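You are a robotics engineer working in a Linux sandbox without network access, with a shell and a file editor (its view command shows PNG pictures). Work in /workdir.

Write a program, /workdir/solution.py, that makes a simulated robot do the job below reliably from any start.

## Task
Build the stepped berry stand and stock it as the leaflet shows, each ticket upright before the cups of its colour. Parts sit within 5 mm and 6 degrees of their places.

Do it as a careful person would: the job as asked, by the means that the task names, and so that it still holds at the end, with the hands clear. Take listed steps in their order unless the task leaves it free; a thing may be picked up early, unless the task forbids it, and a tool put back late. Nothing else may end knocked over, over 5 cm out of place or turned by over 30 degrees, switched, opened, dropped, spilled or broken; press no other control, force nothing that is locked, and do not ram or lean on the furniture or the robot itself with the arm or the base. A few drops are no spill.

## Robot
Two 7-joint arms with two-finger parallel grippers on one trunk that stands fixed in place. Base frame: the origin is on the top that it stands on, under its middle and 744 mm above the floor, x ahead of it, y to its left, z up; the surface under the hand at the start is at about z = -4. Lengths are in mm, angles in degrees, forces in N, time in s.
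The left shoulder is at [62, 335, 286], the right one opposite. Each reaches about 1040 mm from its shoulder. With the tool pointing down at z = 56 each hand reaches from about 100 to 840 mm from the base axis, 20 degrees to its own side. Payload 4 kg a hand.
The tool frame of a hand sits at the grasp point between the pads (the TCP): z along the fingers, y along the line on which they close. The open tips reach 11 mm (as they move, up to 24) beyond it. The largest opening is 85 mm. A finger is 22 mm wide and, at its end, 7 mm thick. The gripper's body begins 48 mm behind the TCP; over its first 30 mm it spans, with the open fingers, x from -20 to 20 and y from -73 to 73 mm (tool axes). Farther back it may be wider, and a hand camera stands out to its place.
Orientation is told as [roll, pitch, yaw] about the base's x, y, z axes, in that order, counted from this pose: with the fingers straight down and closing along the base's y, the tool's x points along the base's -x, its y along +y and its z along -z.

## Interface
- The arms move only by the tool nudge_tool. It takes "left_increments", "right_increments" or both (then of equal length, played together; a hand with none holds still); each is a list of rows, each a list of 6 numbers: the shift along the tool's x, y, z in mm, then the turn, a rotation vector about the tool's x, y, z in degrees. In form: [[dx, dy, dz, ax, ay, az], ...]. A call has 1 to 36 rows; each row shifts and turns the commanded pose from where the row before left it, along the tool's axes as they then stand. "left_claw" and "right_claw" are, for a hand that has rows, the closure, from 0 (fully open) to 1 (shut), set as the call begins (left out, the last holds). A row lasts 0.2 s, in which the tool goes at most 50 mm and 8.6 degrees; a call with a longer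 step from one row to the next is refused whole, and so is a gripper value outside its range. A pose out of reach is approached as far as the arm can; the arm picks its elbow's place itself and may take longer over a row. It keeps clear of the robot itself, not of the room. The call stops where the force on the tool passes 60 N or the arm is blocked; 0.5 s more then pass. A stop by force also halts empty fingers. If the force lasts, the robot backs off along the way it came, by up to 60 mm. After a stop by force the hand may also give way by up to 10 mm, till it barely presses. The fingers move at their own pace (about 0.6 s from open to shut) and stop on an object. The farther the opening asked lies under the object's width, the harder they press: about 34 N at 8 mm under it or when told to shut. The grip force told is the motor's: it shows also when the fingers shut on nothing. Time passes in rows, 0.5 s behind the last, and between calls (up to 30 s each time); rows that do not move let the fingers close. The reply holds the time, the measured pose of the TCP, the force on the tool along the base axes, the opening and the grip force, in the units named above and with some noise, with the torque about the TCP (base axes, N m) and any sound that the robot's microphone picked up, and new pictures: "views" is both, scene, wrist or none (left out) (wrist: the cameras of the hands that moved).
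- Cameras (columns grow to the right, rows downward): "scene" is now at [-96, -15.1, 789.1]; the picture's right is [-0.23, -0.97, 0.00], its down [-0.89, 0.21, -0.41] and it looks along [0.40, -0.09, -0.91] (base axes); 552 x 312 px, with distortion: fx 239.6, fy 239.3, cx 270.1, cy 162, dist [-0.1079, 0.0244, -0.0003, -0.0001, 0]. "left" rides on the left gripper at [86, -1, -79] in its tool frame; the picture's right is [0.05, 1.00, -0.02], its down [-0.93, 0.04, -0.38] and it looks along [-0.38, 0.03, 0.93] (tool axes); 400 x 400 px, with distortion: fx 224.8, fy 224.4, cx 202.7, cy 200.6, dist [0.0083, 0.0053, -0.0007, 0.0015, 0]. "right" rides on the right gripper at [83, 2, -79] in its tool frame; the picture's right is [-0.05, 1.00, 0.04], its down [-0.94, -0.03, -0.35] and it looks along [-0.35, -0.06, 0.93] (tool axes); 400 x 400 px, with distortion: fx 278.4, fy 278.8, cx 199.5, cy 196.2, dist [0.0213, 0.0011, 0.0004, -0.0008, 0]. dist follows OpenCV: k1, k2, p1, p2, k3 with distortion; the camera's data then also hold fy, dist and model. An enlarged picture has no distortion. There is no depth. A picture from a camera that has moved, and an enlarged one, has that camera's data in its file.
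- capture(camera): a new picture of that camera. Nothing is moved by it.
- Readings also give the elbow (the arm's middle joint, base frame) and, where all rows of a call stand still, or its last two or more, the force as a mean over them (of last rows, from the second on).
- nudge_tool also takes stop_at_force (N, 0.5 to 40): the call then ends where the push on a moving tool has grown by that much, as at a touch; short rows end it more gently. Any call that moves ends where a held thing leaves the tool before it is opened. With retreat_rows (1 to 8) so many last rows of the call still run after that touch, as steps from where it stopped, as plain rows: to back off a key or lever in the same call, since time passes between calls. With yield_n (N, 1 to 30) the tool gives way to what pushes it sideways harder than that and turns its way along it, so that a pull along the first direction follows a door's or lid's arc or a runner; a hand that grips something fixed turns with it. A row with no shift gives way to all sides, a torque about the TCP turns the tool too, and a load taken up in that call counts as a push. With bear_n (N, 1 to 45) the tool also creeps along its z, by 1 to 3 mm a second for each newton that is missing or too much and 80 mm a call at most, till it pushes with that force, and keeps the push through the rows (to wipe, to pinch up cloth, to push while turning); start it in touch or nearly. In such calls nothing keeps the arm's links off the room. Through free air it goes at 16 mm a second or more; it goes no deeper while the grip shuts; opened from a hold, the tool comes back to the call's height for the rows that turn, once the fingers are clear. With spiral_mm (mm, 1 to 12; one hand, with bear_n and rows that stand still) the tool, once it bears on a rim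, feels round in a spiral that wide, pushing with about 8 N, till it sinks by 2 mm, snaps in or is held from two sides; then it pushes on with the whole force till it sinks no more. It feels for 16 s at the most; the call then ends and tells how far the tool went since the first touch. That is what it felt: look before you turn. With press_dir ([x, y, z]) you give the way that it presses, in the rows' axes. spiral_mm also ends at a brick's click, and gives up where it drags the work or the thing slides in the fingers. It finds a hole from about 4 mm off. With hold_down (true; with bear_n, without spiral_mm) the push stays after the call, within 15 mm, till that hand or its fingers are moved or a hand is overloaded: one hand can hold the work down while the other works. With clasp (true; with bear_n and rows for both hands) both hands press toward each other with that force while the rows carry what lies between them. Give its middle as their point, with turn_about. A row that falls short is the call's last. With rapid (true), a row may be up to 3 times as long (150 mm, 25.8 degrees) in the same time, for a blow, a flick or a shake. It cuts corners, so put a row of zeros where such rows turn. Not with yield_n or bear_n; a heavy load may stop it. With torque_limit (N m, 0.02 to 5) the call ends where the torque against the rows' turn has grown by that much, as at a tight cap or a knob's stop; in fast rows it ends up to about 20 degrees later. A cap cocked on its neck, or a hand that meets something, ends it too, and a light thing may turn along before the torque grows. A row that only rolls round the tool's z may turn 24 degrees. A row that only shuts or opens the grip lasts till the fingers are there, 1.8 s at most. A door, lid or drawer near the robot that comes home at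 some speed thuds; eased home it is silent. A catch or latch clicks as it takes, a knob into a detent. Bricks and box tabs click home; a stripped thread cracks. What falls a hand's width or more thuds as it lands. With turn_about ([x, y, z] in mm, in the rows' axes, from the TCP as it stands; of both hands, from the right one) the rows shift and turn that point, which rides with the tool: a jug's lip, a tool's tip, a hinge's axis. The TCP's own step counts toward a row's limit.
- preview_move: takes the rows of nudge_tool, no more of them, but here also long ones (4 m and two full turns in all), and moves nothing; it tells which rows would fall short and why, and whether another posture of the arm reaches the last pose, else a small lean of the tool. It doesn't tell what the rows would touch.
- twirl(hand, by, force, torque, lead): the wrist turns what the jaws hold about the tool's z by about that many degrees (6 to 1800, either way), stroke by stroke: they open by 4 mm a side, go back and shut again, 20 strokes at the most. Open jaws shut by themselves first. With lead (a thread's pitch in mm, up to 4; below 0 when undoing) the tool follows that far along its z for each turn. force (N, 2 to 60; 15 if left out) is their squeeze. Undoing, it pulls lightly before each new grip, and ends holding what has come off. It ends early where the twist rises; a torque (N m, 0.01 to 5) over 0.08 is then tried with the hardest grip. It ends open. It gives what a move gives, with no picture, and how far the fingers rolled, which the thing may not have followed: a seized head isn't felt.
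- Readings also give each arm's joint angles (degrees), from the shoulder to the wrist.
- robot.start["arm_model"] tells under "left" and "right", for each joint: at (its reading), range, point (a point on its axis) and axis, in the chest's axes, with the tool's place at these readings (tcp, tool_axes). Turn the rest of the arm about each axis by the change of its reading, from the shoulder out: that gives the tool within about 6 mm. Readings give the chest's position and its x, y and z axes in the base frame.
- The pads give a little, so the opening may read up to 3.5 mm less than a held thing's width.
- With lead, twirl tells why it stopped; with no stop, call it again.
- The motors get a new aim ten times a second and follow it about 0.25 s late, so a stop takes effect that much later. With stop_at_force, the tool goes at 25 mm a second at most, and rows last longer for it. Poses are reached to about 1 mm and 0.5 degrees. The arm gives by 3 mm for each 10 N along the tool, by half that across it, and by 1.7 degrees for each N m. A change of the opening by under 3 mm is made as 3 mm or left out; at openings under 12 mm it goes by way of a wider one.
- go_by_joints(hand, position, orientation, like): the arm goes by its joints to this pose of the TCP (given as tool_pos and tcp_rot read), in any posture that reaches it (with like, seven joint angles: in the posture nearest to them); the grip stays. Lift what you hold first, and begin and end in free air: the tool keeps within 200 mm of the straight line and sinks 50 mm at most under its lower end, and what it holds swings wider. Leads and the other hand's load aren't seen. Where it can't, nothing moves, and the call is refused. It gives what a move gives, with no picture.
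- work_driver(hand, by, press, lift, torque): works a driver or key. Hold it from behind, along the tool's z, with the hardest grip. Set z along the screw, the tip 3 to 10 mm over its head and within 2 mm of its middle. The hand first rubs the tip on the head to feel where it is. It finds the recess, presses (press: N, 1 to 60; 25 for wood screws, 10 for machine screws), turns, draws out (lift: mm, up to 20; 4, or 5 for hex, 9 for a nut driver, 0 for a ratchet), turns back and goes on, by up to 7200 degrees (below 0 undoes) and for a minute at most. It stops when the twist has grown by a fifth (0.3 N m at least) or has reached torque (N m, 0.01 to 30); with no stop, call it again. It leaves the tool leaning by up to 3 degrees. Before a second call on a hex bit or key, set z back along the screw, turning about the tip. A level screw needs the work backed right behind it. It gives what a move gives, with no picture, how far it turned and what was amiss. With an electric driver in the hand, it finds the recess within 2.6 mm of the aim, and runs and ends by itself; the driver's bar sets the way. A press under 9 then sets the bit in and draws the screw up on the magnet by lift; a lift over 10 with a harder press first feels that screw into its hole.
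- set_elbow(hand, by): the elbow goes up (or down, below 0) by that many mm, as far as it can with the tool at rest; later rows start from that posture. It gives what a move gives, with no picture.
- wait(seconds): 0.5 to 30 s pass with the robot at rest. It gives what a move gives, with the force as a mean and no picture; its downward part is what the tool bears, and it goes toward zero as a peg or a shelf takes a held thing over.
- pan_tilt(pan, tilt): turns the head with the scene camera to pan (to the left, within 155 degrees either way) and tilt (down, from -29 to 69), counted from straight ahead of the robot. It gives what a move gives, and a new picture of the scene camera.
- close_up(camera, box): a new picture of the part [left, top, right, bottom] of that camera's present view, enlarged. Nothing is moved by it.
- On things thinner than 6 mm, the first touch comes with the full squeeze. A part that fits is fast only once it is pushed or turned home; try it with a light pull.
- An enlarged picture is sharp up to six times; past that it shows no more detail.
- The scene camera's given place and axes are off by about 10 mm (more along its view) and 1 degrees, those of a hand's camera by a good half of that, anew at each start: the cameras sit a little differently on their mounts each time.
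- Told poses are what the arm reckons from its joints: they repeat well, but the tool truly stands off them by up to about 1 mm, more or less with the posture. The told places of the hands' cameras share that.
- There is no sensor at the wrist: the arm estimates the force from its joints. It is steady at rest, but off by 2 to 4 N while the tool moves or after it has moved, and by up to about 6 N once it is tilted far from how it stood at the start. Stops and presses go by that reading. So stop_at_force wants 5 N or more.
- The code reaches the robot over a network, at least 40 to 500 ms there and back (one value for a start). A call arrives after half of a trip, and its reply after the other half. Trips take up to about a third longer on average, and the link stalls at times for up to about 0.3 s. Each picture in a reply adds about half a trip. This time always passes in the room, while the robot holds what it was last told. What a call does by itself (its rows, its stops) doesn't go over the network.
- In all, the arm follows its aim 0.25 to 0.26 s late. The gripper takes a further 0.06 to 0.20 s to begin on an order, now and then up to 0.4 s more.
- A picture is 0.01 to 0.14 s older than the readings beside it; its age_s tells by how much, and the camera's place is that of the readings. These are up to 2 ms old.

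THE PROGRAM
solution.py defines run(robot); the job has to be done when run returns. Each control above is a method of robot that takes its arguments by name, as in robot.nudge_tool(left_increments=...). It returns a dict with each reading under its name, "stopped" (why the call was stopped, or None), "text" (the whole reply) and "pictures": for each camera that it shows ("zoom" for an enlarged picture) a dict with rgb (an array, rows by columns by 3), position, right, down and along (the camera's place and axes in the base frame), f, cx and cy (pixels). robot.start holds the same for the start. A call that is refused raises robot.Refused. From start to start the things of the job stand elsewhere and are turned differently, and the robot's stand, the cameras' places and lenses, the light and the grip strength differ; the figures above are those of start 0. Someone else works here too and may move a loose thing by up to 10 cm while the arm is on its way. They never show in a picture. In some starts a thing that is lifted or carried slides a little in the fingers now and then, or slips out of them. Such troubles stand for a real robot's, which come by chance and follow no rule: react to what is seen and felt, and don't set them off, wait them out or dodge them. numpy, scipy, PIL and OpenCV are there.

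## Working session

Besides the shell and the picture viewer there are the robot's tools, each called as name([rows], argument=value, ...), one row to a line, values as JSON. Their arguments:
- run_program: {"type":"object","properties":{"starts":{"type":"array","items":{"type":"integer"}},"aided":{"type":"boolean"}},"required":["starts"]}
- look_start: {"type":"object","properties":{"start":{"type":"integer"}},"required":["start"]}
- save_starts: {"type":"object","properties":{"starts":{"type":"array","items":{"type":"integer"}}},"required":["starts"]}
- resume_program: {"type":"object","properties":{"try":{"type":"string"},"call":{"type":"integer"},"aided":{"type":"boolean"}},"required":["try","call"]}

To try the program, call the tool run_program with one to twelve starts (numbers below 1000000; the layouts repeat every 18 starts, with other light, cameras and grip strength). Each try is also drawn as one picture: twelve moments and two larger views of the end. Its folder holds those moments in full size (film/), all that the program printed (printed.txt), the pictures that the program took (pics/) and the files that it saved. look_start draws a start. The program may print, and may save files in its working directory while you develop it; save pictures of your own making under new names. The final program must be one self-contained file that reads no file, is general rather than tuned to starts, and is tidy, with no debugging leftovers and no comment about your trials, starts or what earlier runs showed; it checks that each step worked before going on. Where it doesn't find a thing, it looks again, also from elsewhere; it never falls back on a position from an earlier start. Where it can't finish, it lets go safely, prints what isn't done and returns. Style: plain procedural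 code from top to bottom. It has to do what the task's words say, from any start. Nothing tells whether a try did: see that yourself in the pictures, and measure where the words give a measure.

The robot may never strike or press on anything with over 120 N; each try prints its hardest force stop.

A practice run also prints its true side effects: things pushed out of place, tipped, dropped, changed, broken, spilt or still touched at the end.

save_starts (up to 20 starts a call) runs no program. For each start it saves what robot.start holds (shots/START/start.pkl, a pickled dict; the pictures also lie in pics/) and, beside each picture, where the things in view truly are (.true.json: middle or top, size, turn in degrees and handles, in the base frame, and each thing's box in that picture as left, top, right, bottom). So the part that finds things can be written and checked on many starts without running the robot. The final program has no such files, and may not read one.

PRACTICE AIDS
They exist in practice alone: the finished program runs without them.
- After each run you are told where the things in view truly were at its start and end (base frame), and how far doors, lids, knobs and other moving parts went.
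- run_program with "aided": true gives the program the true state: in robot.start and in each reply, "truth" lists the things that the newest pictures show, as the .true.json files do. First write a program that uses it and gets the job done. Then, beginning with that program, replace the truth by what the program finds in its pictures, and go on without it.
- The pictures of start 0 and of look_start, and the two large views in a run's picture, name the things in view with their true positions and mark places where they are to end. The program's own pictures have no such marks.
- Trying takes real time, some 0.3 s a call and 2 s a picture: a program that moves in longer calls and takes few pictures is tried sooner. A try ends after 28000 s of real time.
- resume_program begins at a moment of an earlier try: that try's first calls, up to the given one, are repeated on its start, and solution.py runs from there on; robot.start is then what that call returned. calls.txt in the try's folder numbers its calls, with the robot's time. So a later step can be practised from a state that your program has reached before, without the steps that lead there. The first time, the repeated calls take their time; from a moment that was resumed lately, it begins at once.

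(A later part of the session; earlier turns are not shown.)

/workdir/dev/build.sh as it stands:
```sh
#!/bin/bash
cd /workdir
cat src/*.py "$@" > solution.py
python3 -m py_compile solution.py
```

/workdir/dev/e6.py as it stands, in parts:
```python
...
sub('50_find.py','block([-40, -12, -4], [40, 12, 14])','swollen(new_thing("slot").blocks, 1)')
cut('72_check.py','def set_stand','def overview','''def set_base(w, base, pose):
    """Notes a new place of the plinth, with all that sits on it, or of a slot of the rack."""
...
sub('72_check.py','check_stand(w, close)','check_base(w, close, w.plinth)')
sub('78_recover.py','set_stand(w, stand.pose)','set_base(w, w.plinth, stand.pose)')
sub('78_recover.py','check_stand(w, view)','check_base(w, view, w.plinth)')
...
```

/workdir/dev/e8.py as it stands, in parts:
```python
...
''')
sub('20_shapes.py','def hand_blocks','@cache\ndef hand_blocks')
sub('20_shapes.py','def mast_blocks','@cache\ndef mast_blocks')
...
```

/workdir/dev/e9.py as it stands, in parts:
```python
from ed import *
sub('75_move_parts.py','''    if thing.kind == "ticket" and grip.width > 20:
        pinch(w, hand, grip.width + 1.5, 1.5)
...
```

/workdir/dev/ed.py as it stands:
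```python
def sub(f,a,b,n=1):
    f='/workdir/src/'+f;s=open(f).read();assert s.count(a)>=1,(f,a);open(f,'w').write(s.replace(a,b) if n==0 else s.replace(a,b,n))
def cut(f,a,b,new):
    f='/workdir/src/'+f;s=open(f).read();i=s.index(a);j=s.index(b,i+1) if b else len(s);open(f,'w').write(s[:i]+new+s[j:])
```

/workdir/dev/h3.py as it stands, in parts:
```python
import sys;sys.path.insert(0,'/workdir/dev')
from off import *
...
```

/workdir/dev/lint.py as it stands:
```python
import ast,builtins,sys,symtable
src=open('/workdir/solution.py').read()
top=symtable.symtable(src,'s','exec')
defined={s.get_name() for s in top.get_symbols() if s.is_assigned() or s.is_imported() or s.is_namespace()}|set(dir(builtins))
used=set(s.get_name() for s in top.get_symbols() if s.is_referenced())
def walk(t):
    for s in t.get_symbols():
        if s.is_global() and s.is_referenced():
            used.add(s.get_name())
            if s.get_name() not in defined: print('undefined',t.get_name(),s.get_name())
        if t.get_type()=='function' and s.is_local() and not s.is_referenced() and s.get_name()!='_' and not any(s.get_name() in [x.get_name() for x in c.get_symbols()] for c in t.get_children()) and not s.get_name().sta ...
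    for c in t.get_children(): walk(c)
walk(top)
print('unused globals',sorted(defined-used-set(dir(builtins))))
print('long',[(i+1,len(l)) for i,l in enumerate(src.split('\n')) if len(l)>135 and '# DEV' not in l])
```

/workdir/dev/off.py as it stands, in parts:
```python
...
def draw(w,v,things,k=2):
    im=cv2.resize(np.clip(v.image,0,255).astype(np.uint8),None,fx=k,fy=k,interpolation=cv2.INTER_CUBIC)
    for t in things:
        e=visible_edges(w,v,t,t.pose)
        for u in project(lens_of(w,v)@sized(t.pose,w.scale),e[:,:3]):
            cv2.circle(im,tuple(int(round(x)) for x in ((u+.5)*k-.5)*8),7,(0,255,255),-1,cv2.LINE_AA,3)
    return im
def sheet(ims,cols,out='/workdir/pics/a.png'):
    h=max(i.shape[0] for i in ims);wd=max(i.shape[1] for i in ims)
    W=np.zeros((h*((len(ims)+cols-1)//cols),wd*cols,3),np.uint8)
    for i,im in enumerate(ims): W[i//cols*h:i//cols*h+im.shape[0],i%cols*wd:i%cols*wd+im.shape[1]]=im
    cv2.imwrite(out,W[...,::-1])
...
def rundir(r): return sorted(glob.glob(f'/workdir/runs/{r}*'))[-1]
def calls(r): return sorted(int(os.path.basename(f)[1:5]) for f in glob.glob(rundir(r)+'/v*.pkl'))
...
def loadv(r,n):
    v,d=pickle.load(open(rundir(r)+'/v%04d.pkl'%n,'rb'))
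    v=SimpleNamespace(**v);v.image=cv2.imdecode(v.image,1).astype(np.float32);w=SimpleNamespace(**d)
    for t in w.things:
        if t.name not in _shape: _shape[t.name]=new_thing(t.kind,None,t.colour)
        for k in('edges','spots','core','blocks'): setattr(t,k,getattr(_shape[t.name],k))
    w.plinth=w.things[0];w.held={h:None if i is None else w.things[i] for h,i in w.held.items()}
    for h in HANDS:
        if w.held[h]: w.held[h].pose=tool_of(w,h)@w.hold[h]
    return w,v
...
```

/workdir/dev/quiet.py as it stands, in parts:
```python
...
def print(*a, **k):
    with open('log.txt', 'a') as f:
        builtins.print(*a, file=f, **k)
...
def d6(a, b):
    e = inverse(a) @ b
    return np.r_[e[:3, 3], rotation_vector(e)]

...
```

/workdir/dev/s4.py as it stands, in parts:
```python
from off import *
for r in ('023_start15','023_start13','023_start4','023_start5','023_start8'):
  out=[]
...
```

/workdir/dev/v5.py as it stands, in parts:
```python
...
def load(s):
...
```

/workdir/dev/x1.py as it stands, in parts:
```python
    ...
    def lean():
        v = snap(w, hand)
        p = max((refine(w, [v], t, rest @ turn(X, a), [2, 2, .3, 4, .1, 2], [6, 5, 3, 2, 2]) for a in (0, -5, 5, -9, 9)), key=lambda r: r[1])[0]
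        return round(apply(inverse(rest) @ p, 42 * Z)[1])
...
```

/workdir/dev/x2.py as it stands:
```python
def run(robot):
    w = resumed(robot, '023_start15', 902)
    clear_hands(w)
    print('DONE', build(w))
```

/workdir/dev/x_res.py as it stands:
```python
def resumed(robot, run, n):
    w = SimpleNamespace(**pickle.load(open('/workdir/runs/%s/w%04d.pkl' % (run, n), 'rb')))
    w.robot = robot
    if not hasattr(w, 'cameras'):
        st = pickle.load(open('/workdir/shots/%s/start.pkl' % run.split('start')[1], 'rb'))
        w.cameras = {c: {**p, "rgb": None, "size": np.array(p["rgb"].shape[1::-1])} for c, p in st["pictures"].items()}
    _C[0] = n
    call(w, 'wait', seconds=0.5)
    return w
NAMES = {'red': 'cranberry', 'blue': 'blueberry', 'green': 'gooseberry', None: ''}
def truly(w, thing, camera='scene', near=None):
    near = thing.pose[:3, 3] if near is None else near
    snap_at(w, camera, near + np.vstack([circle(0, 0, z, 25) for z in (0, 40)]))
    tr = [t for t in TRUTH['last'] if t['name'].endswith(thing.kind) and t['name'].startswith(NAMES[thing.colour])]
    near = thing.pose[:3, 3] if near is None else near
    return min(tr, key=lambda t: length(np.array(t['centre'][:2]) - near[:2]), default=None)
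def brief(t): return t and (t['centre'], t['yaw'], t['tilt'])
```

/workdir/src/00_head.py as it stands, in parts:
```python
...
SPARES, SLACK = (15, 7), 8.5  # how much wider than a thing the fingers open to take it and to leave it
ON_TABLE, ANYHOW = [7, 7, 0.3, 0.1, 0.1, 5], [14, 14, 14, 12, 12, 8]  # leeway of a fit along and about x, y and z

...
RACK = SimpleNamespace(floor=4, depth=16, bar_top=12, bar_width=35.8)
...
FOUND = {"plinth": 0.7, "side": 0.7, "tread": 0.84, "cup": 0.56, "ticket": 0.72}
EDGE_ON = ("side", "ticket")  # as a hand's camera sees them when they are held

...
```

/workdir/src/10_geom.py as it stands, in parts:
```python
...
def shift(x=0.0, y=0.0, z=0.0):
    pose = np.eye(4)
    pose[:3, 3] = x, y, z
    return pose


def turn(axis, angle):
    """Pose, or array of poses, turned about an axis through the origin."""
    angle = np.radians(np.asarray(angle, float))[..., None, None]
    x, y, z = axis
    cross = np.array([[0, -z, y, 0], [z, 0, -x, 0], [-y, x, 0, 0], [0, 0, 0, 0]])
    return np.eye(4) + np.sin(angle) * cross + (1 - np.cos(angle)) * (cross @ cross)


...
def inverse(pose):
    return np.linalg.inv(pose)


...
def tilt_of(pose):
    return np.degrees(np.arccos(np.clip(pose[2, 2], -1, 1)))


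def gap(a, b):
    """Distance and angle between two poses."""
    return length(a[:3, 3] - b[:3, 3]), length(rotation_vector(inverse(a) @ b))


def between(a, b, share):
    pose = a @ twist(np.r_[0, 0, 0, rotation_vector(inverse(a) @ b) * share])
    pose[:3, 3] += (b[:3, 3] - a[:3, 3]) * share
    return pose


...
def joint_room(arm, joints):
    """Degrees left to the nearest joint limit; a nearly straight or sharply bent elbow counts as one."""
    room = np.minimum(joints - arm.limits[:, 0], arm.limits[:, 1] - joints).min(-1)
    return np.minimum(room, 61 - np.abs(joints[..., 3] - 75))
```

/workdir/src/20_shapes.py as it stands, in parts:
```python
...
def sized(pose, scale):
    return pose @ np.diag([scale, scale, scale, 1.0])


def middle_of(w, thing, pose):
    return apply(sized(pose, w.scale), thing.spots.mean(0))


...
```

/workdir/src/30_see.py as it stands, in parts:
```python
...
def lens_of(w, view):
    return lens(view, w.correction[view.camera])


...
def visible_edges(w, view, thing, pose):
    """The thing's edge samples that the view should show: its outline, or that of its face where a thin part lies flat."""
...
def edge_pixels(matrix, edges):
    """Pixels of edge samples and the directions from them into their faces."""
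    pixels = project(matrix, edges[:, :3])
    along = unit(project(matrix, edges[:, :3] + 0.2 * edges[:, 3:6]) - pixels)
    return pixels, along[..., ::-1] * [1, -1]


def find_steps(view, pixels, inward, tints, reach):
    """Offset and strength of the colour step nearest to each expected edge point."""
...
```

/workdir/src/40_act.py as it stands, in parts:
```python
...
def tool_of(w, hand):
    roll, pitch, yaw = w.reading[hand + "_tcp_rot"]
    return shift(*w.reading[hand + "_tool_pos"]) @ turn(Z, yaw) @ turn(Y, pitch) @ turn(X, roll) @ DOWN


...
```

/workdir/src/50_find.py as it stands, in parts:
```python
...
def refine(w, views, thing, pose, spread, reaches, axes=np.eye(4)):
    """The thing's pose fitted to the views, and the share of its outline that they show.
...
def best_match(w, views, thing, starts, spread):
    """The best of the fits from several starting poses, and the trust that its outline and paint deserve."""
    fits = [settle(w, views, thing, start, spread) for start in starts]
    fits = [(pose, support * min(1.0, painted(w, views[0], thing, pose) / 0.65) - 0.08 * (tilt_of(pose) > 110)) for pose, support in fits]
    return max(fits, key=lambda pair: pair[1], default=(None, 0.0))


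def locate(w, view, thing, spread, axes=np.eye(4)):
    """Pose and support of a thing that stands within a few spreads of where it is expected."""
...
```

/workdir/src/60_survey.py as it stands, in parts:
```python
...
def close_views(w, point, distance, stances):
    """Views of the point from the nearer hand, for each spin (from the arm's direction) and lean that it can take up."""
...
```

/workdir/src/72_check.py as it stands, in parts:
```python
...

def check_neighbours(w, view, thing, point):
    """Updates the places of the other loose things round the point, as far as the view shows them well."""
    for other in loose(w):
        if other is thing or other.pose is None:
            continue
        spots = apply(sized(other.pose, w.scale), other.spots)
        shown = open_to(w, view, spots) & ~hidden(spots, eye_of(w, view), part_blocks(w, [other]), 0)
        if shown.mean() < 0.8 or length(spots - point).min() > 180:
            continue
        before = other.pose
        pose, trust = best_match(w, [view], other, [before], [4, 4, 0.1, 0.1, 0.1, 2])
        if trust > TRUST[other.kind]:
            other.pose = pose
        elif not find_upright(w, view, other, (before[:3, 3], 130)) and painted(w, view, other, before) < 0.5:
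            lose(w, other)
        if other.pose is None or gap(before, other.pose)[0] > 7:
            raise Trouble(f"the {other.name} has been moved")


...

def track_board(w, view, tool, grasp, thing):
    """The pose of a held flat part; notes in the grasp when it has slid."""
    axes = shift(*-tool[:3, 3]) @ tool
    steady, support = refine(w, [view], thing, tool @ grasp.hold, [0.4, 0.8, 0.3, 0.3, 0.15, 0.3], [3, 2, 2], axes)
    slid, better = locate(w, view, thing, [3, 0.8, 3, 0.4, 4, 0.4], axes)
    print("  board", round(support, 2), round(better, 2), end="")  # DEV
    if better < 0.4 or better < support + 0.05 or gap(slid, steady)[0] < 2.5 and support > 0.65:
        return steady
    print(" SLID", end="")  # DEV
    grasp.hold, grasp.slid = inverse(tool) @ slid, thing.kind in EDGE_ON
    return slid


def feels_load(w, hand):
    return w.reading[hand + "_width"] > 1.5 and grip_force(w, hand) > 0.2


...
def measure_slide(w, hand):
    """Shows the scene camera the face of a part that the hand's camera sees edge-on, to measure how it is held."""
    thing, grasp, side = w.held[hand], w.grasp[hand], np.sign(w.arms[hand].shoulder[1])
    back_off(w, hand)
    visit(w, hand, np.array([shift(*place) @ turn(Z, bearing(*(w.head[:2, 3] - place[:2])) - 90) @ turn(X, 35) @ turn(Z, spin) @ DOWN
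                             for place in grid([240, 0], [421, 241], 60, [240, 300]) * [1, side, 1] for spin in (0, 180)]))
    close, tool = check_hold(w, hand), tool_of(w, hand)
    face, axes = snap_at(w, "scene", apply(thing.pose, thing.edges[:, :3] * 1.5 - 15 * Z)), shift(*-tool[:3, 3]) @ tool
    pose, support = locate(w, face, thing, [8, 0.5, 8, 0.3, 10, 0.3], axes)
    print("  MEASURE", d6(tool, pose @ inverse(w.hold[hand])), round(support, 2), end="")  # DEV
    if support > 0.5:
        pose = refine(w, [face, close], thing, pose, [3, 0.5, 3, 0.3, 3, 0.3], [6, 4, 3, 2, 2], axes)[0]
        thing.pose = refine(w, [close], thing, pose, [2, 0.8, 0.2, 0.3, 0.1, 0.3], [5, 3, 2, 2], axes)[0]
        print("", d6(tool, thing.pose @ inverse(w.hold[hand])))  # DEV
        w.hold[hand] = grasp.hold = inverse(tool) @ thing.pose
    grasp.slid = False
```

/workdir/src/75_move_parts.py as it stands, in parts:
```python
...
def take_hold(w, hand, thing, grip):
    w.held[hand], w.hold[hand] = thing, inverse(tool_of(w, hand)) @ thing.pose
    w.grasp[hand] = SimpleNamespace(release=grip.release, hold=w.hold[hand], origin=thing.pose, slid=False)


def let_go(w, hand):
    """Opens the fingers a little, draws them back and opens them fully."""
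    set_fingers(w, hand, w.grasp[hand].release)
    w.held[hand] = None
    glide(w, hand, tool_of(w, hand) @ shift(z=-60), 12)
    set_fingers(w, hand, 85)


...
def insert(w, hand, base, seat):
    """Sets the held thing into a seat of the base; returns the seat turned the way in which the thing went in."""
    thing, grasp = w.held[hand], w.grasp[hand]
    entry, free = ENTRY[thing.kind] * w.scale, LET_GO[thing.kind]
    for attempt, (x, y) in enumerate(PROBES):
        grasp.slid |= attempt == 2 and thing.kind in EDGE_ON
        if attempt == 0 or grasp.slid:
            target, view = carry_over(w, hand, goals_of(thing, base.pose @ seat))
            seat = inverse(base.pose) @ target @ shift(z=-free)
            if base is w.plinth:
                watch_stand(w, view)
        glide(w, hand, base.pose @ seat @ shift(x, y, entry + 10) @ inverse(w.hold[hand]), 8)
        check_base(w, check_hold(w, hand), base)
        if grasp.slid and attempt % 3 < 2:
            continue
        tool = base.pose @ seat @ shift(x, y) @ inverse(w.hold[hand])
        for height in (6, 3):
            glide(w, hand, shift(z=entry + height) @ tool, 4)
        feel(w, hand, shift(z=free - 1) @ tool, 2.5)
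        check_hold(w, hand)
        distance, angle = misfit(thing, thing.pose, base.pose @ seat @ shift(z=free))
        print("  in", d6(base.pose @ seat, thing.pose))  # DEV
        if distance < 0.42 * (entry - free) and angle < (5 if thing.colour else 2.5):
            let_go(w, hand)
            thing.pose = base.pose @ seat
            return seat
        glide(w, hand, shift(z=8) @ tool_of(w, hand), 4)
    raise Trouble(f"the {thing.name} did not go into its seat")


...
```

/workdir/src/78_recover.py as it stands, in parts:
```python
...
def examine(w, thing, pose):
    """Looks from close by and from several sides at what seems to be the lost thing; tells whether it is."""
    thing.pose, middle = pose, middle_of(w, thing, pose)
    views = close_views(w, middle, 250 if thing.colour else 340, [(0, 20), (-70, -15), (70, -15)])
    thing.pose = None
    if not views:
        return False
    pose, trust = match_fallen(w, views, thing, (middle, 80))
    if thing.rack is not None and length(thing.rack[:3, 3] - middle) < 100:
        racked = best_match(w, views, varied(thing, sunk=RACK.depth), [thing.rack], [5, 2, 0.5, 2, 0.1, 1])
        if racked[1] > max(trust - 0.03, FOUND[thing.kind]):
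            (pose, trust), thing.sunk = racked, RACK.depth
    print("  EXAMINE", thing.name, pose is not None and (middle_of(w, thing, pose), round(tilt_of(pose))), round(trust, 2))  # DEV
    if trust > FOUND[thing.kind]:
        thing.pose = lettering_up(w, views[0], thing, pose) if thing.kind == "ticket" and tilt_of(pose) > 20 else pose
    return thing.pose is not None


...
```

View /workdir/pics/a.png

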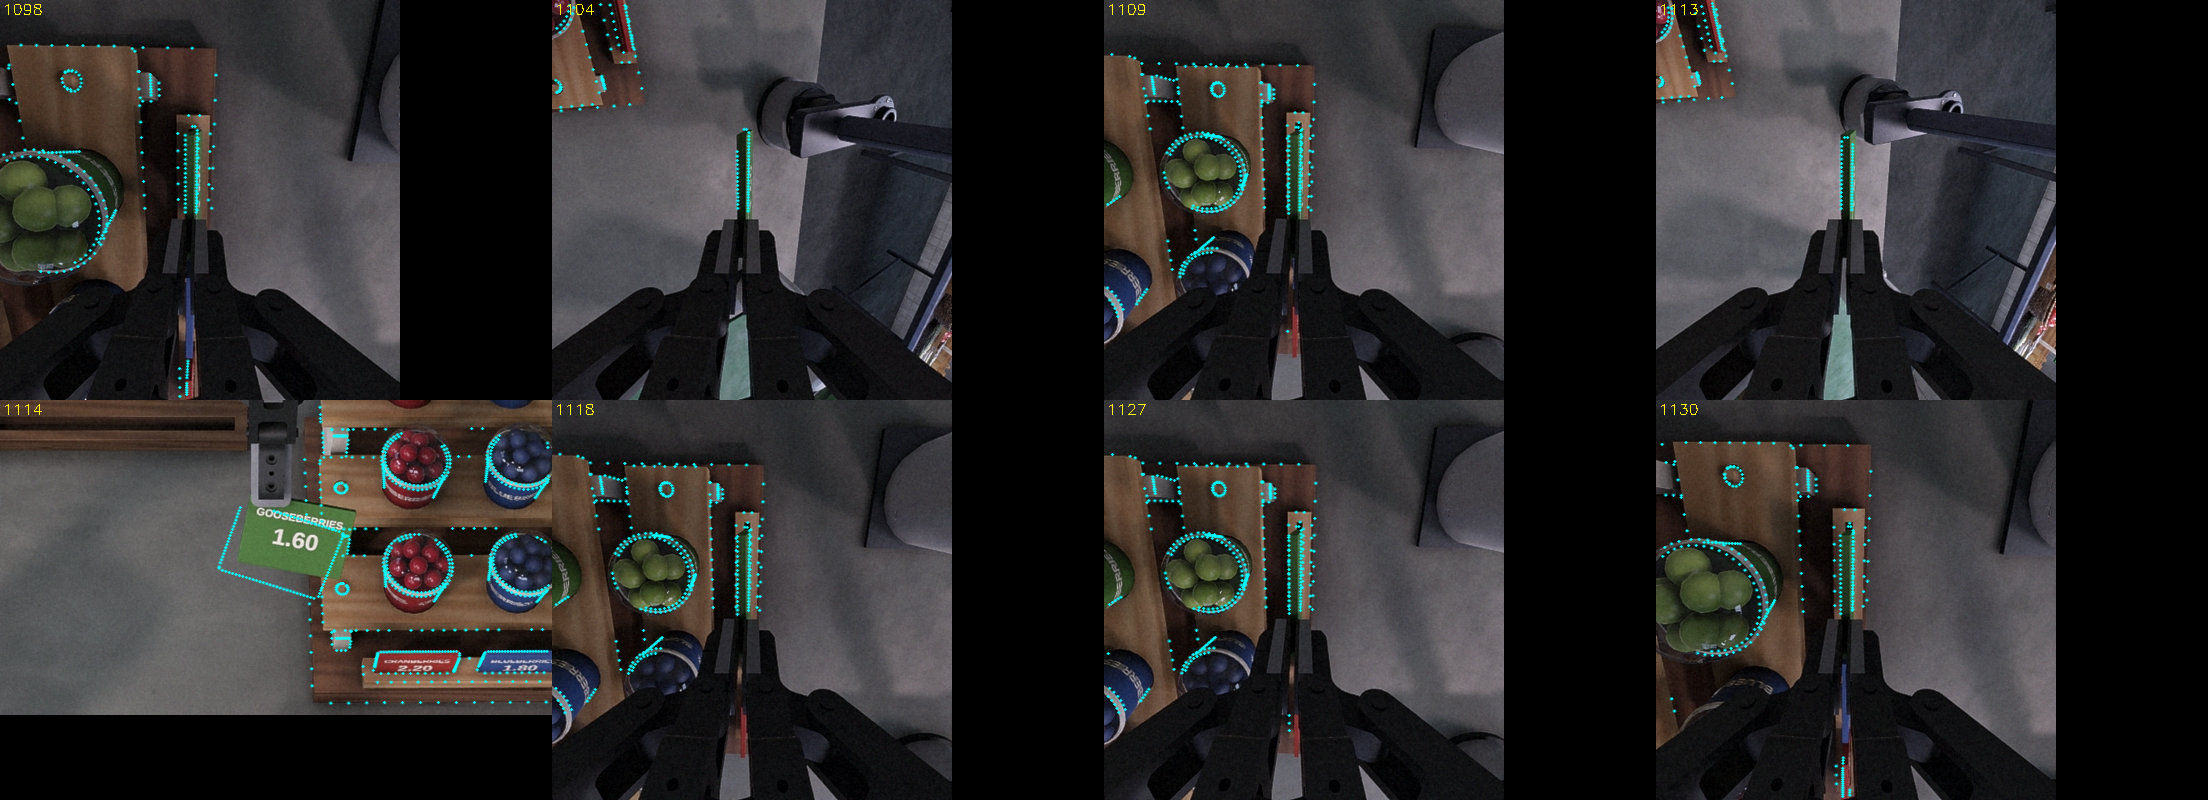

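```bash
cd /workdir; cat > /tmp/t.py <<'E'
import sys;sys.path.insert(0,'/workdir/dev')
from off import *
def ends(w,view,thing,pose,reach=10):
    edges=visible_edges(w,view,thing,pose);edges=edges[np.abs(edges[:,4])>0.9]
    if not len(edges): return 'none'
    pixels,inward=edge_pixels(lens_of(w,view)@sized(pose,w.scale),edges)
    o,s=find_steps(view,pixels,inward,edges[:,12:],reach)
    if thing.kind=='ticket': return '%d:%.1f/%.2f'%(len(o),np.median(o),np.median(s))
    return '%d:%.2f'%(len(o),np.mean((np.abs(o)<2)&(s>0.015)))
for r in ['023_start4','023_start5','023_start8','023_start13','023_start14','023_start15','030_start15']:
    last=None
    for n in calls(r):
        v,d=pickle.load(open(rundir(r)+'/v%04d.pkl'%n,'rb'))
        i=d['held'].get(v['camera'])
        if i is None or d['things'][i].kind not in EDGE_ON: continue
        w,v=loadv(r,n);h=v.camera;t=w.held[h]
        if i!=last: print('\n',r[4:],n,t.name,end=' ')
        last=i
        print(ends(w,v,t,tool_of(w,h)@w.grasp[h].hold),end=' ')
E
python3 /tmp/t.py
```

```text
 start4 79 side 20:0.85 20:0.65 20:0.75 20:0.75 
 start4 106 side 20:0.80 20:0.40 20:0.70 20:0.75 
 start4 752 red ticket 2:0.5/0.20 3:2.1/0.11 3:1.4/0.08 3:1.5/0.09 
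 start4 780 blue ticket 2:-0.2/0.16 3:0.2/0.12 2:-0.5/0.14 none 
 start4 809 green ticket 3:1.1/0.12 3:1.2/0.09 3:1.6/0.08 none 
 start5 79 side 32:0.94 27:0.56 32:0.59 32:0.56 
 start5 107 side 20:0.80 20:0.25 20:0.80 20:0.80 
 start5 851 red ticket 2:0.9/0.16 2:1.9/0.09 2:1.7/0.08 2:1.1/0.08 
 start5 879 blue ticket 2:1.1/0.19 2:-1.9/0.12 2:-0.3/0.14 none 
 start5 908 green ticket 2:0.7/0.08 2:0.2/0.11 2:0.6/0.09 2:0.4/0.08 
 start8 82 side 31:0.87 31:0.81 31:0.81 31:0.81 
 start8 110 side 31:0.77 31:0.68 32:0.69 31:0.71 
 start8 837 red ticket 2:0.1/0.12 2:0.2/0.15 2:-0.0/0.09 2:0.0/0.08 
 start8 864 blue ticket 2:0.4/0.23 2:1.0/0.20 2:0.8/0.11 none 
 start8 891 green ticket 2:0.5/0.15 2:0.5/0.15 2:0.4/0.12 2:0.1/0.12 
 start13 84 side 19:0.95 19:1.00 19:0.79 19:0.95 
 start13 112 side 19:1.00 20:0.55 20:0.35 19:0.89 
 start13 882 red ticket 2:-0.7/0.14 2:0.5/0.07 2:0.6/0.07 2:0.1/0.06 
 start13 910 blue ticket 2:0.1/0.17 2:0.7/0.12 2:-1.5/0.10 none 
 start13 938 green ticket 2:-0.8/0.12 3:0.1/0.06 2:-0.0/0.06 none 
 start14 113 side none none none none 
 start14 140 side 16:0.94 none none none 
 start14 823 red ticket 3:-0.6/0.22 3:-0.3/0.14 3:0.1/0.11 1:2.3/0.01 
 start14 850 blue ticket 3:-0.0/0.20 3:0.2/0.14 3:-1.3/0.16 none 
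 start14 877 green ticket 2:2.1/0.12 2:1.4/0.18 2:1.1/0.13 3:1.5/0.11 
 start15 82 side 6:0.83 6:0.33 6:0.67 6:0.33 6:0.33 6:0.33 
 start15 119 side 19:0.95 19:0.89 19:0.32 19:0.89 
 start15 735 red ticket 3:0.6/0.16 2:2.8/0.11 3:-0.2/0.09 3:4.8/0.08 3:1.2/0.07 3:5.0/0.08 3:6.6/0.07 3:4.6/0.09 2:0.3/0.10 3:1.0/0.08 3:4.6/0.08 3:0.2/0.08 3:5.5/0.09 3:0.3/0.07 3:5.2/0.08 3:-1.2/0.06 3:5.7/0.08 3:-1.5/0.16 3:-0.4/0.07 2:5.1/0.10 3:0.1/0.07 3:5.0/0.07 3:-0.1/0.09 3:4.5/0.09 3:-0.3/0.08 2:4.9/0.08 3:0.3/0.08 3:0.2/0.09 
 start15 857 blue ticket 3:-0.3/0.19 3:0.5/0.22 3:0.1/0.22 3:-0.1/0.22 
 start15 886 green ticket 3:-0.9/0.12 3:0.7/0.10 2:0.8/0.09 none 
 start15 936 green ticket none none none none 2:9.0/0.26 2:9.3/0.10 2:8.8/0.16 2:0.8/0.11 2:6.9/0.12 2:6.6/0.14 2:8.0/0.05 2:6.8/0.12 3:7.0/0.12 1:-3.3/0.11 2:7.1/0.12 none 2:7.8/0.12 none 2:6.4/0.11 2:0.5/0.12 2:-1.6/0.12 2:5.1/0.09 2:4.3/0.09 2:3.8/0.09 2:2.1/0.10 2:3.1/0.08 2:-6.0/0.12 2:2.7/0.10 2:-4.6/0.13 2:3.2/0.10 2:3.8/0.08 2:3.1/0.08 2:2.8/0.08 none 
```

```bash
cd /workdir; awk '/call 72[0-9]/,/call 84[0-9]/' runs/023_start15/log.txt | cut -c1-130 | head -64; cat > /tmp/t.py <<'E'
import sys;sys.path.insert(0,'/workdir/dev')
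from off import *
r='023_start15'
ns=[n for n in calls(r) if 730<n<790];print(ns)
ims=[]
for n in ns[:18]:
    w,v=loadv(r,n);im=draw(w,v,[t for t in w.things if t.pose is not None],3)
    im=im[330:750,450:750].copy() if v.camera!='scene' else cv2.resize(im,(300,170))
    im=np.clip(im*1.6,0,255).astype(np.uint8)
    cv2.putText(im,str(n),(2,14),0,.5,(255,255,0));ims.append(im)
sheet(ims,6)
E
python3 /tmp/t.py
```

```text
== call 722 clock 973.5 cpu 97
red ticket right cost 3.9 lean 24 [ 474.58 -501.69   -1.96]
  loose [-0.82 -1.65  0.01  0.71] 1.0
  loose [-0.01  0.07  0.02  0.07] 1.0
  loose [-0.    0.1   0.01 -0.11] 1.0
  grip 0.1 57.8
  board 1.0 1.0  held [-0.05  0.12 -0.01 -0.01  0.    0.03] 4.4 57.7
  board 0.79 0.95 SLID  held [  2.     0.49   7.02  -0.06 -12.03  -0.02] 4.4 57.6
  board 0.9 0.93  held [ 0.06 -0.15  0.02  0.01 -0.   -0.02] 4.4 58.1
  MEASURE [-1.54 -0.03 -7.31  0.02 11.66 -0.02] 0.74 [-1.48  0.38 -7.43  0.07 11.66 -0.03]
  board 0.73 0.89 SLID  held [-5.45  0.06 10.34 -0.06 -0.12 -0.09] 4.4 57.9
  board 0.68 0.91 SLID  held [ 1.8  -0.19  8.88  0.01 -8.25 -0.04] 4.4 57.5
  MEASURE [  2.03  -0.04 -18.15   0.02   8.47  -0.02] 0.74 [  2.01   0.29 -18.26   0.06   8.47  -0.03]
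  board 0.67 0.85 SLID  held [-8.71 -0.31 16.02 -0.06 12.28 -0.09] 4.4 57.9
  board 0.56 0.91 SLID  held [-2.    0.05  9.33  0.01 -4.49 -0.04] 4.4 57.8
  MEASURE [ 15.03  -0.02 -22.06   0.01  -7.77  -0.01] 0.74 [ 15.     0.23 -22.16   0.04  -7.77  -0.02]
  board 0.53 0.8 SLID  held [-3.44 -0.03  8.95  0.02 -4.15 -0.05] 4.4 57.7
  watch [-0.51 -1.39  0.03] 0.79 268
  stand [-1.27 -0.94  0.03  0.13] 0.79
  board 0.9 0.9  held [-0.07 -0.18 -0.01 -0.01  0.    0.01] 4.4 58.1
  stand [ 0.04  0.19 -0.    0.15] 0.79
  board 0.71 0.87 SLID  held [-0.73  0.02  9.12  0.01 -4.08 -0.02] 4.4 57.9
  MEASURE [  2.08  -0.02 -17.7    0.     8.15  -0.  ] 0.74 [  2.04   0.19 -17.79   0.     8.16   0.04]
  board 0.59 0.83 SLID  held [-3.55 -0.1   8.85  0.   -4.06 -0.01] 4.4 57.7
  board 0.76 0.88 SLID  held [-3.1  -0.06 10.15  0.   -0.01 -0.01] 4.4 58.5
  MEASURE [  5.18  -0.04 -18.49   0.01   4.12  -0.02] 0.75 [  5.16   0.17 -18.57   0.03   4.12  -0.01]
  board 0.64 0.83 SLID  held [-7.68  0.09 11.77 -0.01  3.89  0.03] 4.4 57.3
  board 0.68 0.91 SLID  held [-3.26 -0.2  10.6  -0.01  0.02 -0.02] 4.4 57.9
  MEASURE [ 11.98  -0.02 -21.16   0.    -3.78  -0.  ] 0.75 [ 11.94   0.14 -21.24  -0.    -3.77   0.05]
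  board 0.58 0.88 SLID  held [  0.99   0.04   7.2   -0.07 -12.08  -0.02] 4.4 58.0
  board 0.74 0.84 SLID  held [-5.45 -0.17 11.51  0.02  3.71 -0.05] 4.4 57.6
  MEASURE [  1.36  -0.03 -18.27   0.01   8.44  -0.02] 0.75 [  1.33   0.28 -18.4    0.04   8.45  -0.  ]
  board 0.59 0.91 SLID  held [  0.98   0.1    7.39  -0.02 -12.3    0.06] 4.4 57.5
  watch [ 0.66 -0.62 -0.29] 0.79 270
  stand [ 0.   -0.35  0.01 -0.03] 0.82
  board 0.93 0.98  held [ 0.01 -0.45  0.    0.03  0.    0.07] 4.4 58.0
  stand [-0.13  0.42 -0.02 -0.02] 0.73
  board 0.74 0.94 SLID  held [ 3.97  0.06  9.   -0.06 -7.98 -0.05] 4.4 58.1
  MEASURE [ -9.62  -0.01 -13.26   0.01  20.33  -0.01] 0.76 [ -9.65   0.28 -13.36   0.05  20.32  -0.02]
  board 0.63 0.86 SLID  held [-5.77 -0.   10.32  0.01 -0.12 -0.02] 4.4 57.5
  board 0.71 0.86 SLID  held [  6.07  -0.02   8.86  -0.08 -12.2    0.04] 4.4 57.7
  MEASURE [ -2.42  -0.03 -16.9    0.02  12.41  -0.02] 0.76 [ -2.49   0.17 -16.98   0.02  12.42   0.02]
  board 0.56 0.86 SLID  held [-7.59 -0.39 11.75 -0.02  3.75 -0.04] 4.4 57.8
  board 0.65 0.89 SLID  held [-2.98  0.06 10.37 -0.   -0.05  0.02] 4.4 57.8
  MEASURE [ 11.67  -0.03 -20.63   0.01  -3.6   -0.01] 0.76 [ 11.65   0.18 -20.72   0.02  -3.59   0.03]
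  board 0.6 0.81 SLID  held [-5.5  -0.21 10.34  0.01 -0.19 -0.04] 4.4 58.2
  board 0.77 0.98 SLID  held [-2.88  0.02 10.51  0.03 -0.14 -0.07] 4.4 57.3
  MEASURE [  8.38  -0.03 -20.34   0.02   0.38  -0.02] 0.78 [  8.36   0.31 -20.47   0.06   0.37  -0.03]
  board 0.65 0.88 SLID  held [-5.76 -0.33 10.35 -0.02  0.02 -0.03] 4.4 58.1
  watch [ 0.62 -0.69 -0.2 ] 0.79 276
  stand [ 0.19  0.06  0.02 -0.05] 0.78
  board 0.88 0.98 SLID  held [-3.3  -0.19  9.68 -0.06  0.36  0.11] 4.4 58.0
  stand [ 0.14  0.1  -0.04  0.05] 0.74
  board 0.98 0.98  held [-0.06  0.29 -0.01 -0.01  0.    0.06] 4.4 57.9
  in [-0.55  0.3   2.13  0.07  0.12 -0.11]
  stand [-0.48  0.16 -0.08 -0.27] 0.68
  seat red ticket [ 0.18 -0.31 -0.09  0.08 -0.06  0.28] 1.0 60
== call 844 clock 1132.8 cpu 109
[732, 735, 739, 743, 744, 747, 751, 752, 755, 759, 760, 763, 764, 766, 770, 771, 774, 778, 779, 782, 786, 787]
```

View /workdir/pics/a.png

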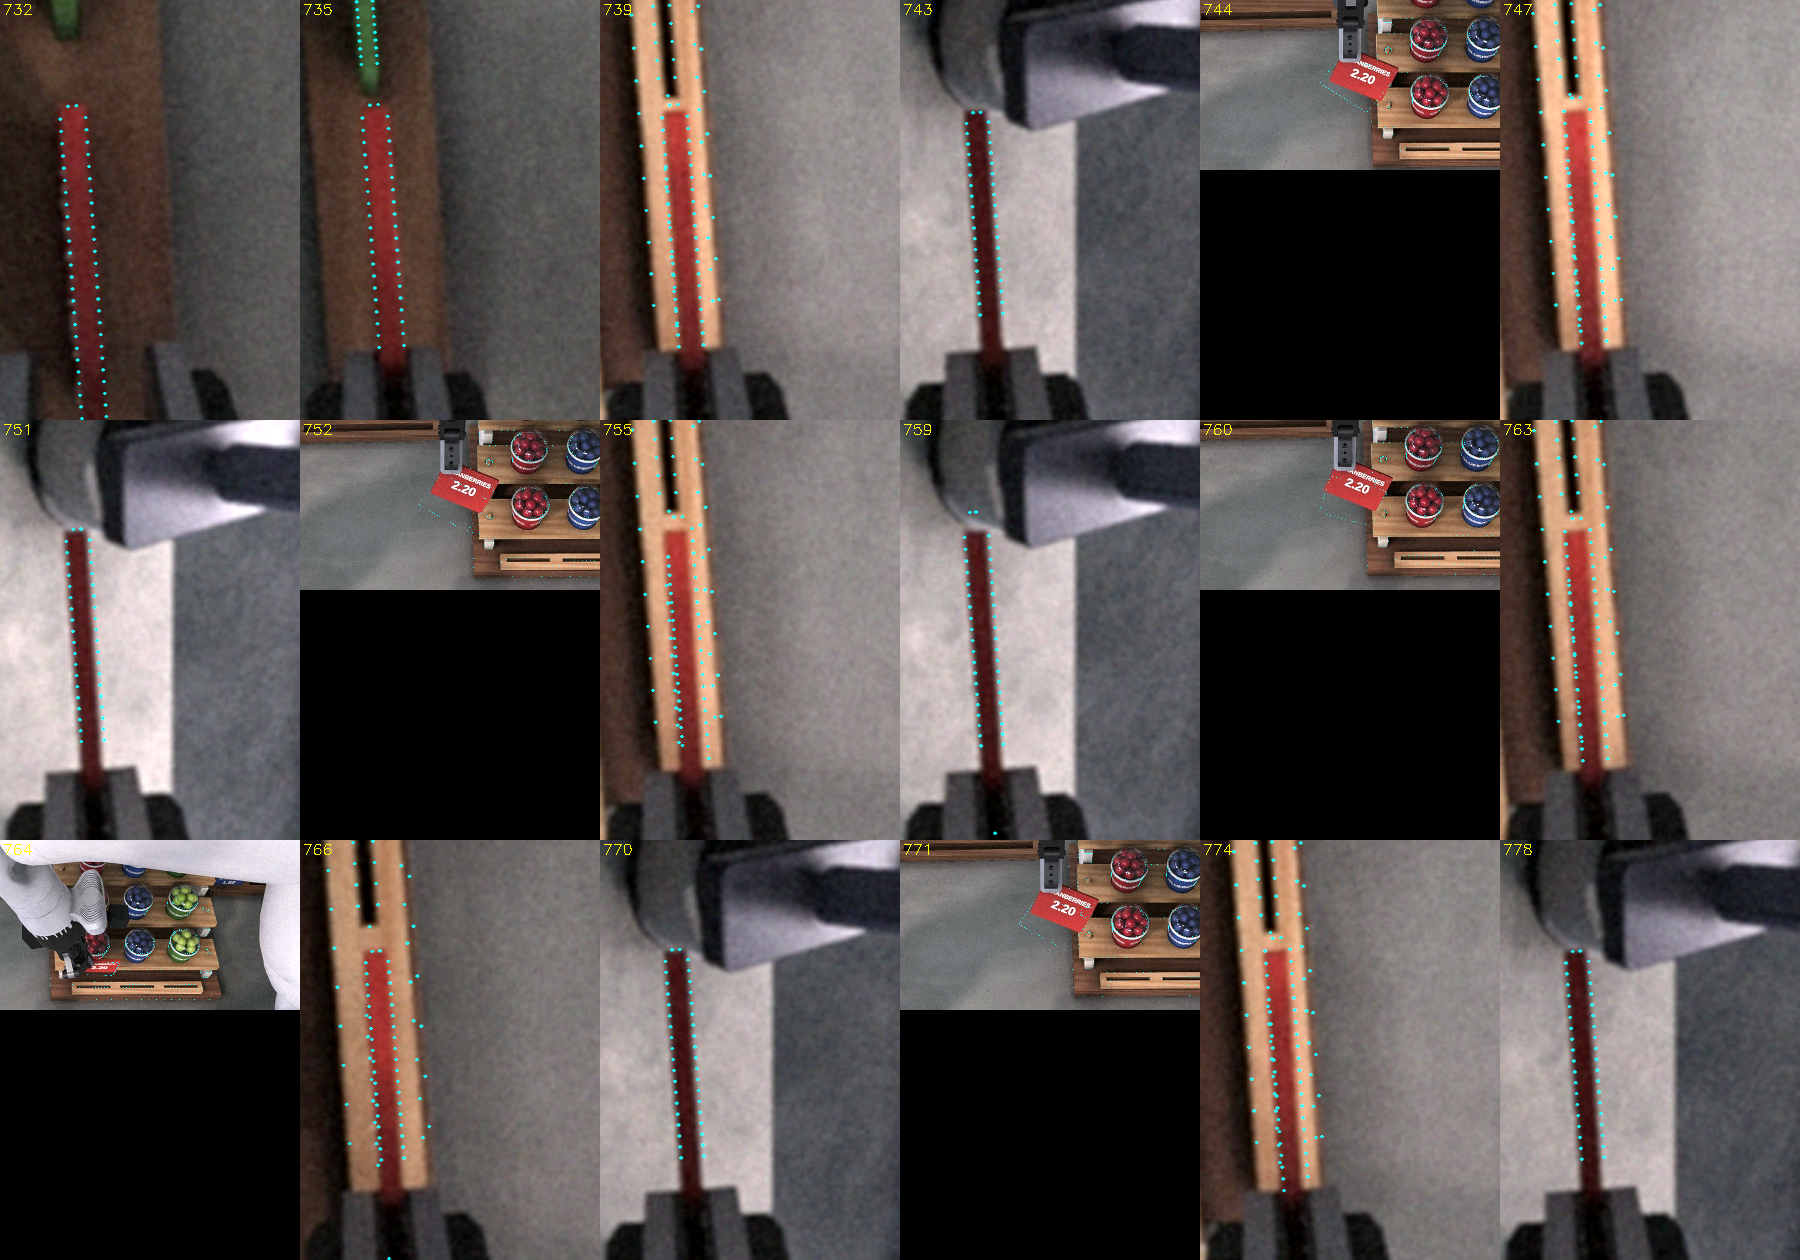

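```bash
cd /workdir; cat > /tmp/t.py <<'E'
import sys;sys.path.insert(0,'/workdir/dev')
from off import *
def ends(w,view,thing,pose):
    edges=visible_edges(w,view,thing,pose);edges=edges[np.abs(edges[:,4])>0.9]
    if len(edges)<2: return np.nan
    pixels,inward=edge_pixels(lens_of(w,view)@sized(pose,w.scale),edges)
    o,s=find_steps(view,pixels,inward,edges[:,12:],14)
    return (s*(np.abs(o)<3.2)).sum()/(s.sum()+0.01*len(s))
res={}
for r in ['023_start4','023_start5','023_start8','023_start13','023_start14']:
    for n in calls(r):
        v,d=pickle.load(open(rundir(r)+'/v%04d.pkl'%n,'rb'))
        i=d['held'].get(v['camera'])
        if i is None or d['things'][i].kind not in EDGE_ON: continue
        w,v=loadv(r,n);h=v.camera;t=w.held[h];T=tool_of(w,h);H=w.hold[h]
        for name,P in dict(same=T@H,down3=shift(z=-3)@T@H,down6=shift(z=-6)@T@H,x3=T@shift(3)@H,x_3=T@shift(-3)@H,r4=T@turn(Y,4)@H,r_4=T@turn(Y,-4)@H,r9=T@turn(Y,9)@H).items():
            res.setdefault((t.kind,name),[]).append(ends(w,v,t,P))
for k,x in res.items(): print(k,np.nanpercentile(x,[0,5,10,25,50,75,90,100]),np.isnan(x).mean())
E
python3 /tmp/t.py; grep -h "MEASURE" runs/02[0-3]*/log.txt | cut -c1-70 | awk 'NR<12'; grep -c MEASURE runs/02[0-3]*/log.txt
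```

```text
('side', 'same') [0.55 0.58 0.63 0.68 0.81 0.88 0.92 0.95] 0.175
('side', 'down3') [0.12 0.2  0.21 0.28 0.52 0.81 0.87 0.96] 0.125
('side', 'down6') [0.02 0.05 0.07 0.11 0.24 0.41 0.78 0.95] 0.1
('side', 'x3') [0.   0.   0.01 0.04 0.06 0.1  0.13 0.21] 0.175
('side', 'x_3') [0.   0.   0.   0.   0.   0.02 0.1  0.11] 0.175
('side', 'r4') [0.04 0.05 0.06 0.13 0.3  0.34 0.38 0.86] 0.175
('side', 'r_4') [0.02 0.04 0.06 0.08 0.11 0.35 0.49 0.6 ] 0.1
('side', 'r9') [0.   0.02 0.04 0.11 0.14 0.19 0.24 0.33] 0.2
('ticket', 'same') [0.44 0.66 0.83 0.89 0.92 0.94 0.95 0.96] 0.13333333333333333
('ticket', 'down3') [0.27 0.64 0.83 0.89 0.92 0.94 0.95 0.96] 0.13333333333333333
('ticket', 'down6') [0.24 0.5  0.77 0.89 0.92 0.94 0.95 0.96] 0.13333333333333333
('ticket', 'x3') [0.   0.   0.   0.   0.   0.   0.07 0.91] 0.13333333333333333
('ticket', 'x_3') [0.   0.   0.   0.   0.   0.   0.   0.43] 0.13333333333333333
('ticket', 'r4') [0.   0.   0.   0.   0.   0.89 0.93 0.94] 0.13333333333333333
('ticket', 'r_4') [0.   0.   0.   0.   0.45 0.92 0.93 0.95] 0.08333333333333333
('ticket', 'r9') [0.   0.   0.   0.   0.   0.   0.14 0.65] 0.0
  MEASURE [-2.78  0.02  5.07 -0.01  3.8  -0.  ] 0.54 [-1.35 -0.08  5.0
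  MEASURE [-1.54 -0.03 -7.31  0.02 11.66 -0.02] 0.74 [-1.48  0.38 -7.4
  MEASURE [  2.03  -0.04 -18.15   0.02   8.47  -0.02] 0.74 [  2.01   0
  MEASURE [ 15.03  -0.02 -22.06   0.01  -7.77  -0.01] 0.74 [ 15.     0
  MEASURE [  2.08  -0.02 -17.7    0.     8.15  -0.  ] 0.74 [  2.04   0
  MEASURE [  5.18  -0.04 -18.49   0.01   4.12  -0.02] 0.75 [  5.16   0
  MEASURE [ 11.98  -0.02 -21.16   0.    -3.78  -0.  ] 0.75 [ 11.94   0
  MEASURE [  1.36  -0.03 -18.27   0.01   8.44  -0.02] 0.75 [  1.33   0
  MEASURE [ -9.62  -0.01 -13.26   0.01  20.33  -0.01] 0.76 [ -9.65   0
  MEASURE [ -2.42  -0.03 -16.9    0.02  12.41  -0.02] 0.76 [ -2.49   0
  MEASURE [ 11.67  -0.03 -20.63   0.01  -3.6   -0.01] 0.76 [ 11.65   0
runs/020_start1/log.txt:0
runs/020_start10/log.txt:0
runs/020_start11/log.txt:0
runs/020_start12/log.txt:0
runs/020_start3/log.txt:0
runs/020_start7/log.txt:0
runs/020_start8/log.txt:0
runs/020_start9/log.txt:0
runs/021_start10/log.txt:0
runs/021_start13/log.txt:0
runs/021_start14/log.txt:0
runs/021_start15/log.txt:0
runs/021_start16/log.txt:0
runs/021_start17/log.txt:0
runs/021_start2/log.txt:0
runs/021_start5/log.txt:0
runs/021_start7/log.txt:0
runs/021_start8/log.txt:0
runs/021_start9/log.txt:0
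runs/022_start11/log.txt:0
runs/022_start12/log.txt:0
runs/022_start13/log.txt:0
runs/022_start14/log.txt:0
runs/022_start6/log.txt:0
runs/022_start8/log.txt:0
runs/023_start13/log.txt:0
runs/023_start14/log.txt:0
runs/023_start15/log.txt:12
runs/023_start4/log.txt:0
runs/023_start5/log.txt:0
runs/023_start8/log.txt:0
```

```bash
cd /workdir; cat dev/ed.py; cat > /tmp/e.py <<'E'
import sys;sys.path.insert(0,'/workdir/dev')
from ed import *
cut('72_check','def track_board','def feels_load','''def ends_in_place(w, view, thing, pose):
    """Tells whether the edges across a thin part are where the pose puts them; seen edge-on, they alone betray a slide."""
    edges = visible_edges(w, view, thing, pose)
    edges = edges[np.abs(edges[:, 4]) > 0.9]
    if len(edges) < 2:
        return True
    offset, strength = find_steps(view, *edge_pixels(lens_of(w, view) @ sized(pose, w.scale), edges), edges[:, 12:], 14)
    return strength @ (np.abs(offset) < 3.2) > 0.4 * (strength + 0.01).sum()


def track_board(w, view, tool, grasp, thing):
    """The pose of a held flat part; notes in the grasp when it has slid."""
    axes = shift(*-tool[:3, 3]) @ tool
    steady, support = refine(w, [view], thing, tool @ grasp.hold, [0.4, 0.8, 0.3, 0.3, 0.15, 0.3], [3, 2, 2], axes)
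    print("  board", round(support, 2), end="")  # DEV
    if grasp.edge_on:
        grasp.slid |= grasp.false_alarms < 2 and not ends_in_place(w, view, thing, steady)
        print(" SLID" * bool(grasp.slid), end="")  # DEV
        grasp.evidence += support ** 4
        grasp.hold = between(grasp.hold, inverse(tool) @ steady, support ** 4 / grasp.evidence)
        return tool @ grasp.hold
    slid, better = locate(w, view, thing, [3, 0.8, 3, 0.4, 4, 0.4], axes)
    if better < 0.4 or better < support + 0.05 or gap(slid, steady)[0] < 2.5 and support > 0.65:
        return steady
    print(" SLID", round(better, 2), end="")  # DEV
    grasp.hold = inverse(tool) @ slid
    return slid


''')
sub('72_check','''    if support > 0.5:
        pose = refine(w, [face, close], thing, pose, [3, 0.5, 3, 0.3, 3, 0.3], [6, 4, 3, 2, 2], axes)[0]
        thing.pose = refine(w, [close], thing, pose, [2, 0.8, 0.2, 0.3, 0.1, 0.3], [5, 3, 2, 2], axes)[0]
        print("", d6(tool, thing.pose @ inverse(w.hold[hand])))  # DEV
        w.hold[hand] = grasp.hold = inverse(tool) @ thing.pose
''','''    if support > 0.5:
        pose = refine(w, [face, close], thing, pose, [3, 0.5, 3, 0.3, 3, 0.3], [6, 4, 3, 2, 2], axes)[0]
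        pose = refine(w, [close], thing, pose, [2, 0.8, 0.2, 0.3, 0.1, 0.3], [5, 3, 2, 2], axes)[0]
        print("", d6(tool, pose @ inverse(w.hold[hand])))  # DEV
    if support > 0.5 and max(gap(pose, thing.pose)) > 1:
        thing.pose, grasp.evidence = pose, 0.2
        w.hold[hand] = grasp.hold = inverse(tool) @ pose
    else:
        grasp.false_alarms += 1
''')
sub('75_move_parts','''origin=thing.pose, slid=False)''','''origin=thing.pose, slid=False,
                                    edge_on=thing.kind in THIN and grip.width < 20, evidence=0.05, false_alarms=0)''')
sub('75_move_parts','attempt == 2 and thing.kind in EDGE_ON','attempt == 2 and grasp.edge_on')
sub('00_head','''EDGE_ON = ("side", "ticket")  # as a hand's camera sees them when they are held''','''THIN = ("side", "ticket")''')
sub('20_shapes','EDGE_ON','THIN')
sub('75_move_parts','''    let_go(w, hand)
    thing.pose = rest
''','''    let_go(w, hand)
    thing.pose = rest
    if thing.kind == "ticket" and 5 < tilt_of(rest) < 20:
        thing.sunk = RACK.depth
        check_lean(w, thing)
''')
sub('72_check','def check_neighbours','''def check_lean(w, thing):
    """Measures how a thing that was put into a wide groove has come to lean."""
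    views = close_views(w, middle_of(w, thing, thing.pose), 250, ALL_ROUND)
    if views:
        thing.pose = best_match(w, views, thing, thing.pose @ turn(X, np.arange(-30, 31, 10)), ANYHOW)[0]
        print("  LEAN", tilt_of(thing.pose))  # DEV


def check_neighbours''')
sub('78_recover','[(0, 20), (-70, -15), (70, -15)]','ALL_ROUND')
sub('00_head','''ON_TABLE, ANYHOW''','''ALL_ROUND = ((0, 20), (-70, -15), (70, -15))  # spins and leans of a hand that looks a thing over
ON_TABLE, ANYHOW''')
sub('10_geom','''    """Degrees left to the nearest joint limit; a nearly straight or sharply bent elbow counts as one."""
    room = np.minimum(joints - arm.limits[:, 0], arm.limits[:, 1] - joints).min(-1)
    return np.minimum(room, 61 - np.abs(joints[..., 3] - 75))''','''    """Degrees left to the nearest joint limit; a nearly straight or sharply bent elbow counts as close to one."""
    room = np.minimum(joints - arm.limits[:, 0], arm.limits[:, 1] - joints).min(-1)
    return np.minimum(room, np.interp(joints[..., 3], [14, 75, 132, 140, 141], [0, 61, 4, 3, 0]))''')
E
python3 /tmp/e.py; sed -i 's/902/873/' dev/x2.py; dev/build.sh dev/quiet.py dev/x_res.py dev/x2.py; python3 dev/lint.py | grep undef
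```

```text
def sub(f,a,b,n=1):
    f='/workdir/src/'+f;s=open(f).read();assert s.count(a)>=1,(f,a);open(f,'w').write(s.replace(a,b) if n==0 else s.replace(a,b,n))
def cut(f,a,b,new):
    f='/workdir/src/'+f;s=open(f).read();i=s.index(a);j=s.index(b,i+1) if b else len(s);open(f,'w').write(s[:i]+new+s[j:])Traceback (most recent call last):
  File "/tmp/e.py", line 3, in <module>
    cut('72_check','def track_board','def feels_load','''def ends_in_place(w, view, thing, pose):
    ~~~^^^^^^^^^^^^^^^^^^^^^^^^^^^^^^^^^^^^^^^^^^^^^^^^^^^^^^^^^^^^^^^^^^^^^^^^^^^^^^^^^^^^^^^^^^
        """Tells whether the edges across a thin part are where the pose puts them; seen edge-on, they alone betray a slide."""
        ^^^^^^^^^^^^^^^^^^^^^^^^^^^^^^^^^^^^^^^^^^^^^^^^^^^^^^^^^^^^^^^^^^^^^^^^^^^^^^^^^^^^^^^^^^^^^^^^^^^^^^^^^^^^^^^^^^^^^^^
    ...<26 lines>...
    
    
    ''')
    ^^^^
  File "/workdir/dev/ed.py", line 4, in cut
    f='/workdir/src/'+f;s=open(f).read();i=s.index(a);j=s.index(b,i+1) if b else len(s);open(f,'w').write(s[:i]+new+s[j:])
                          ~~~~^^^
FileNotFoundError: [Errno 2] No such file or directory: '/workdir/src/72_check'
```

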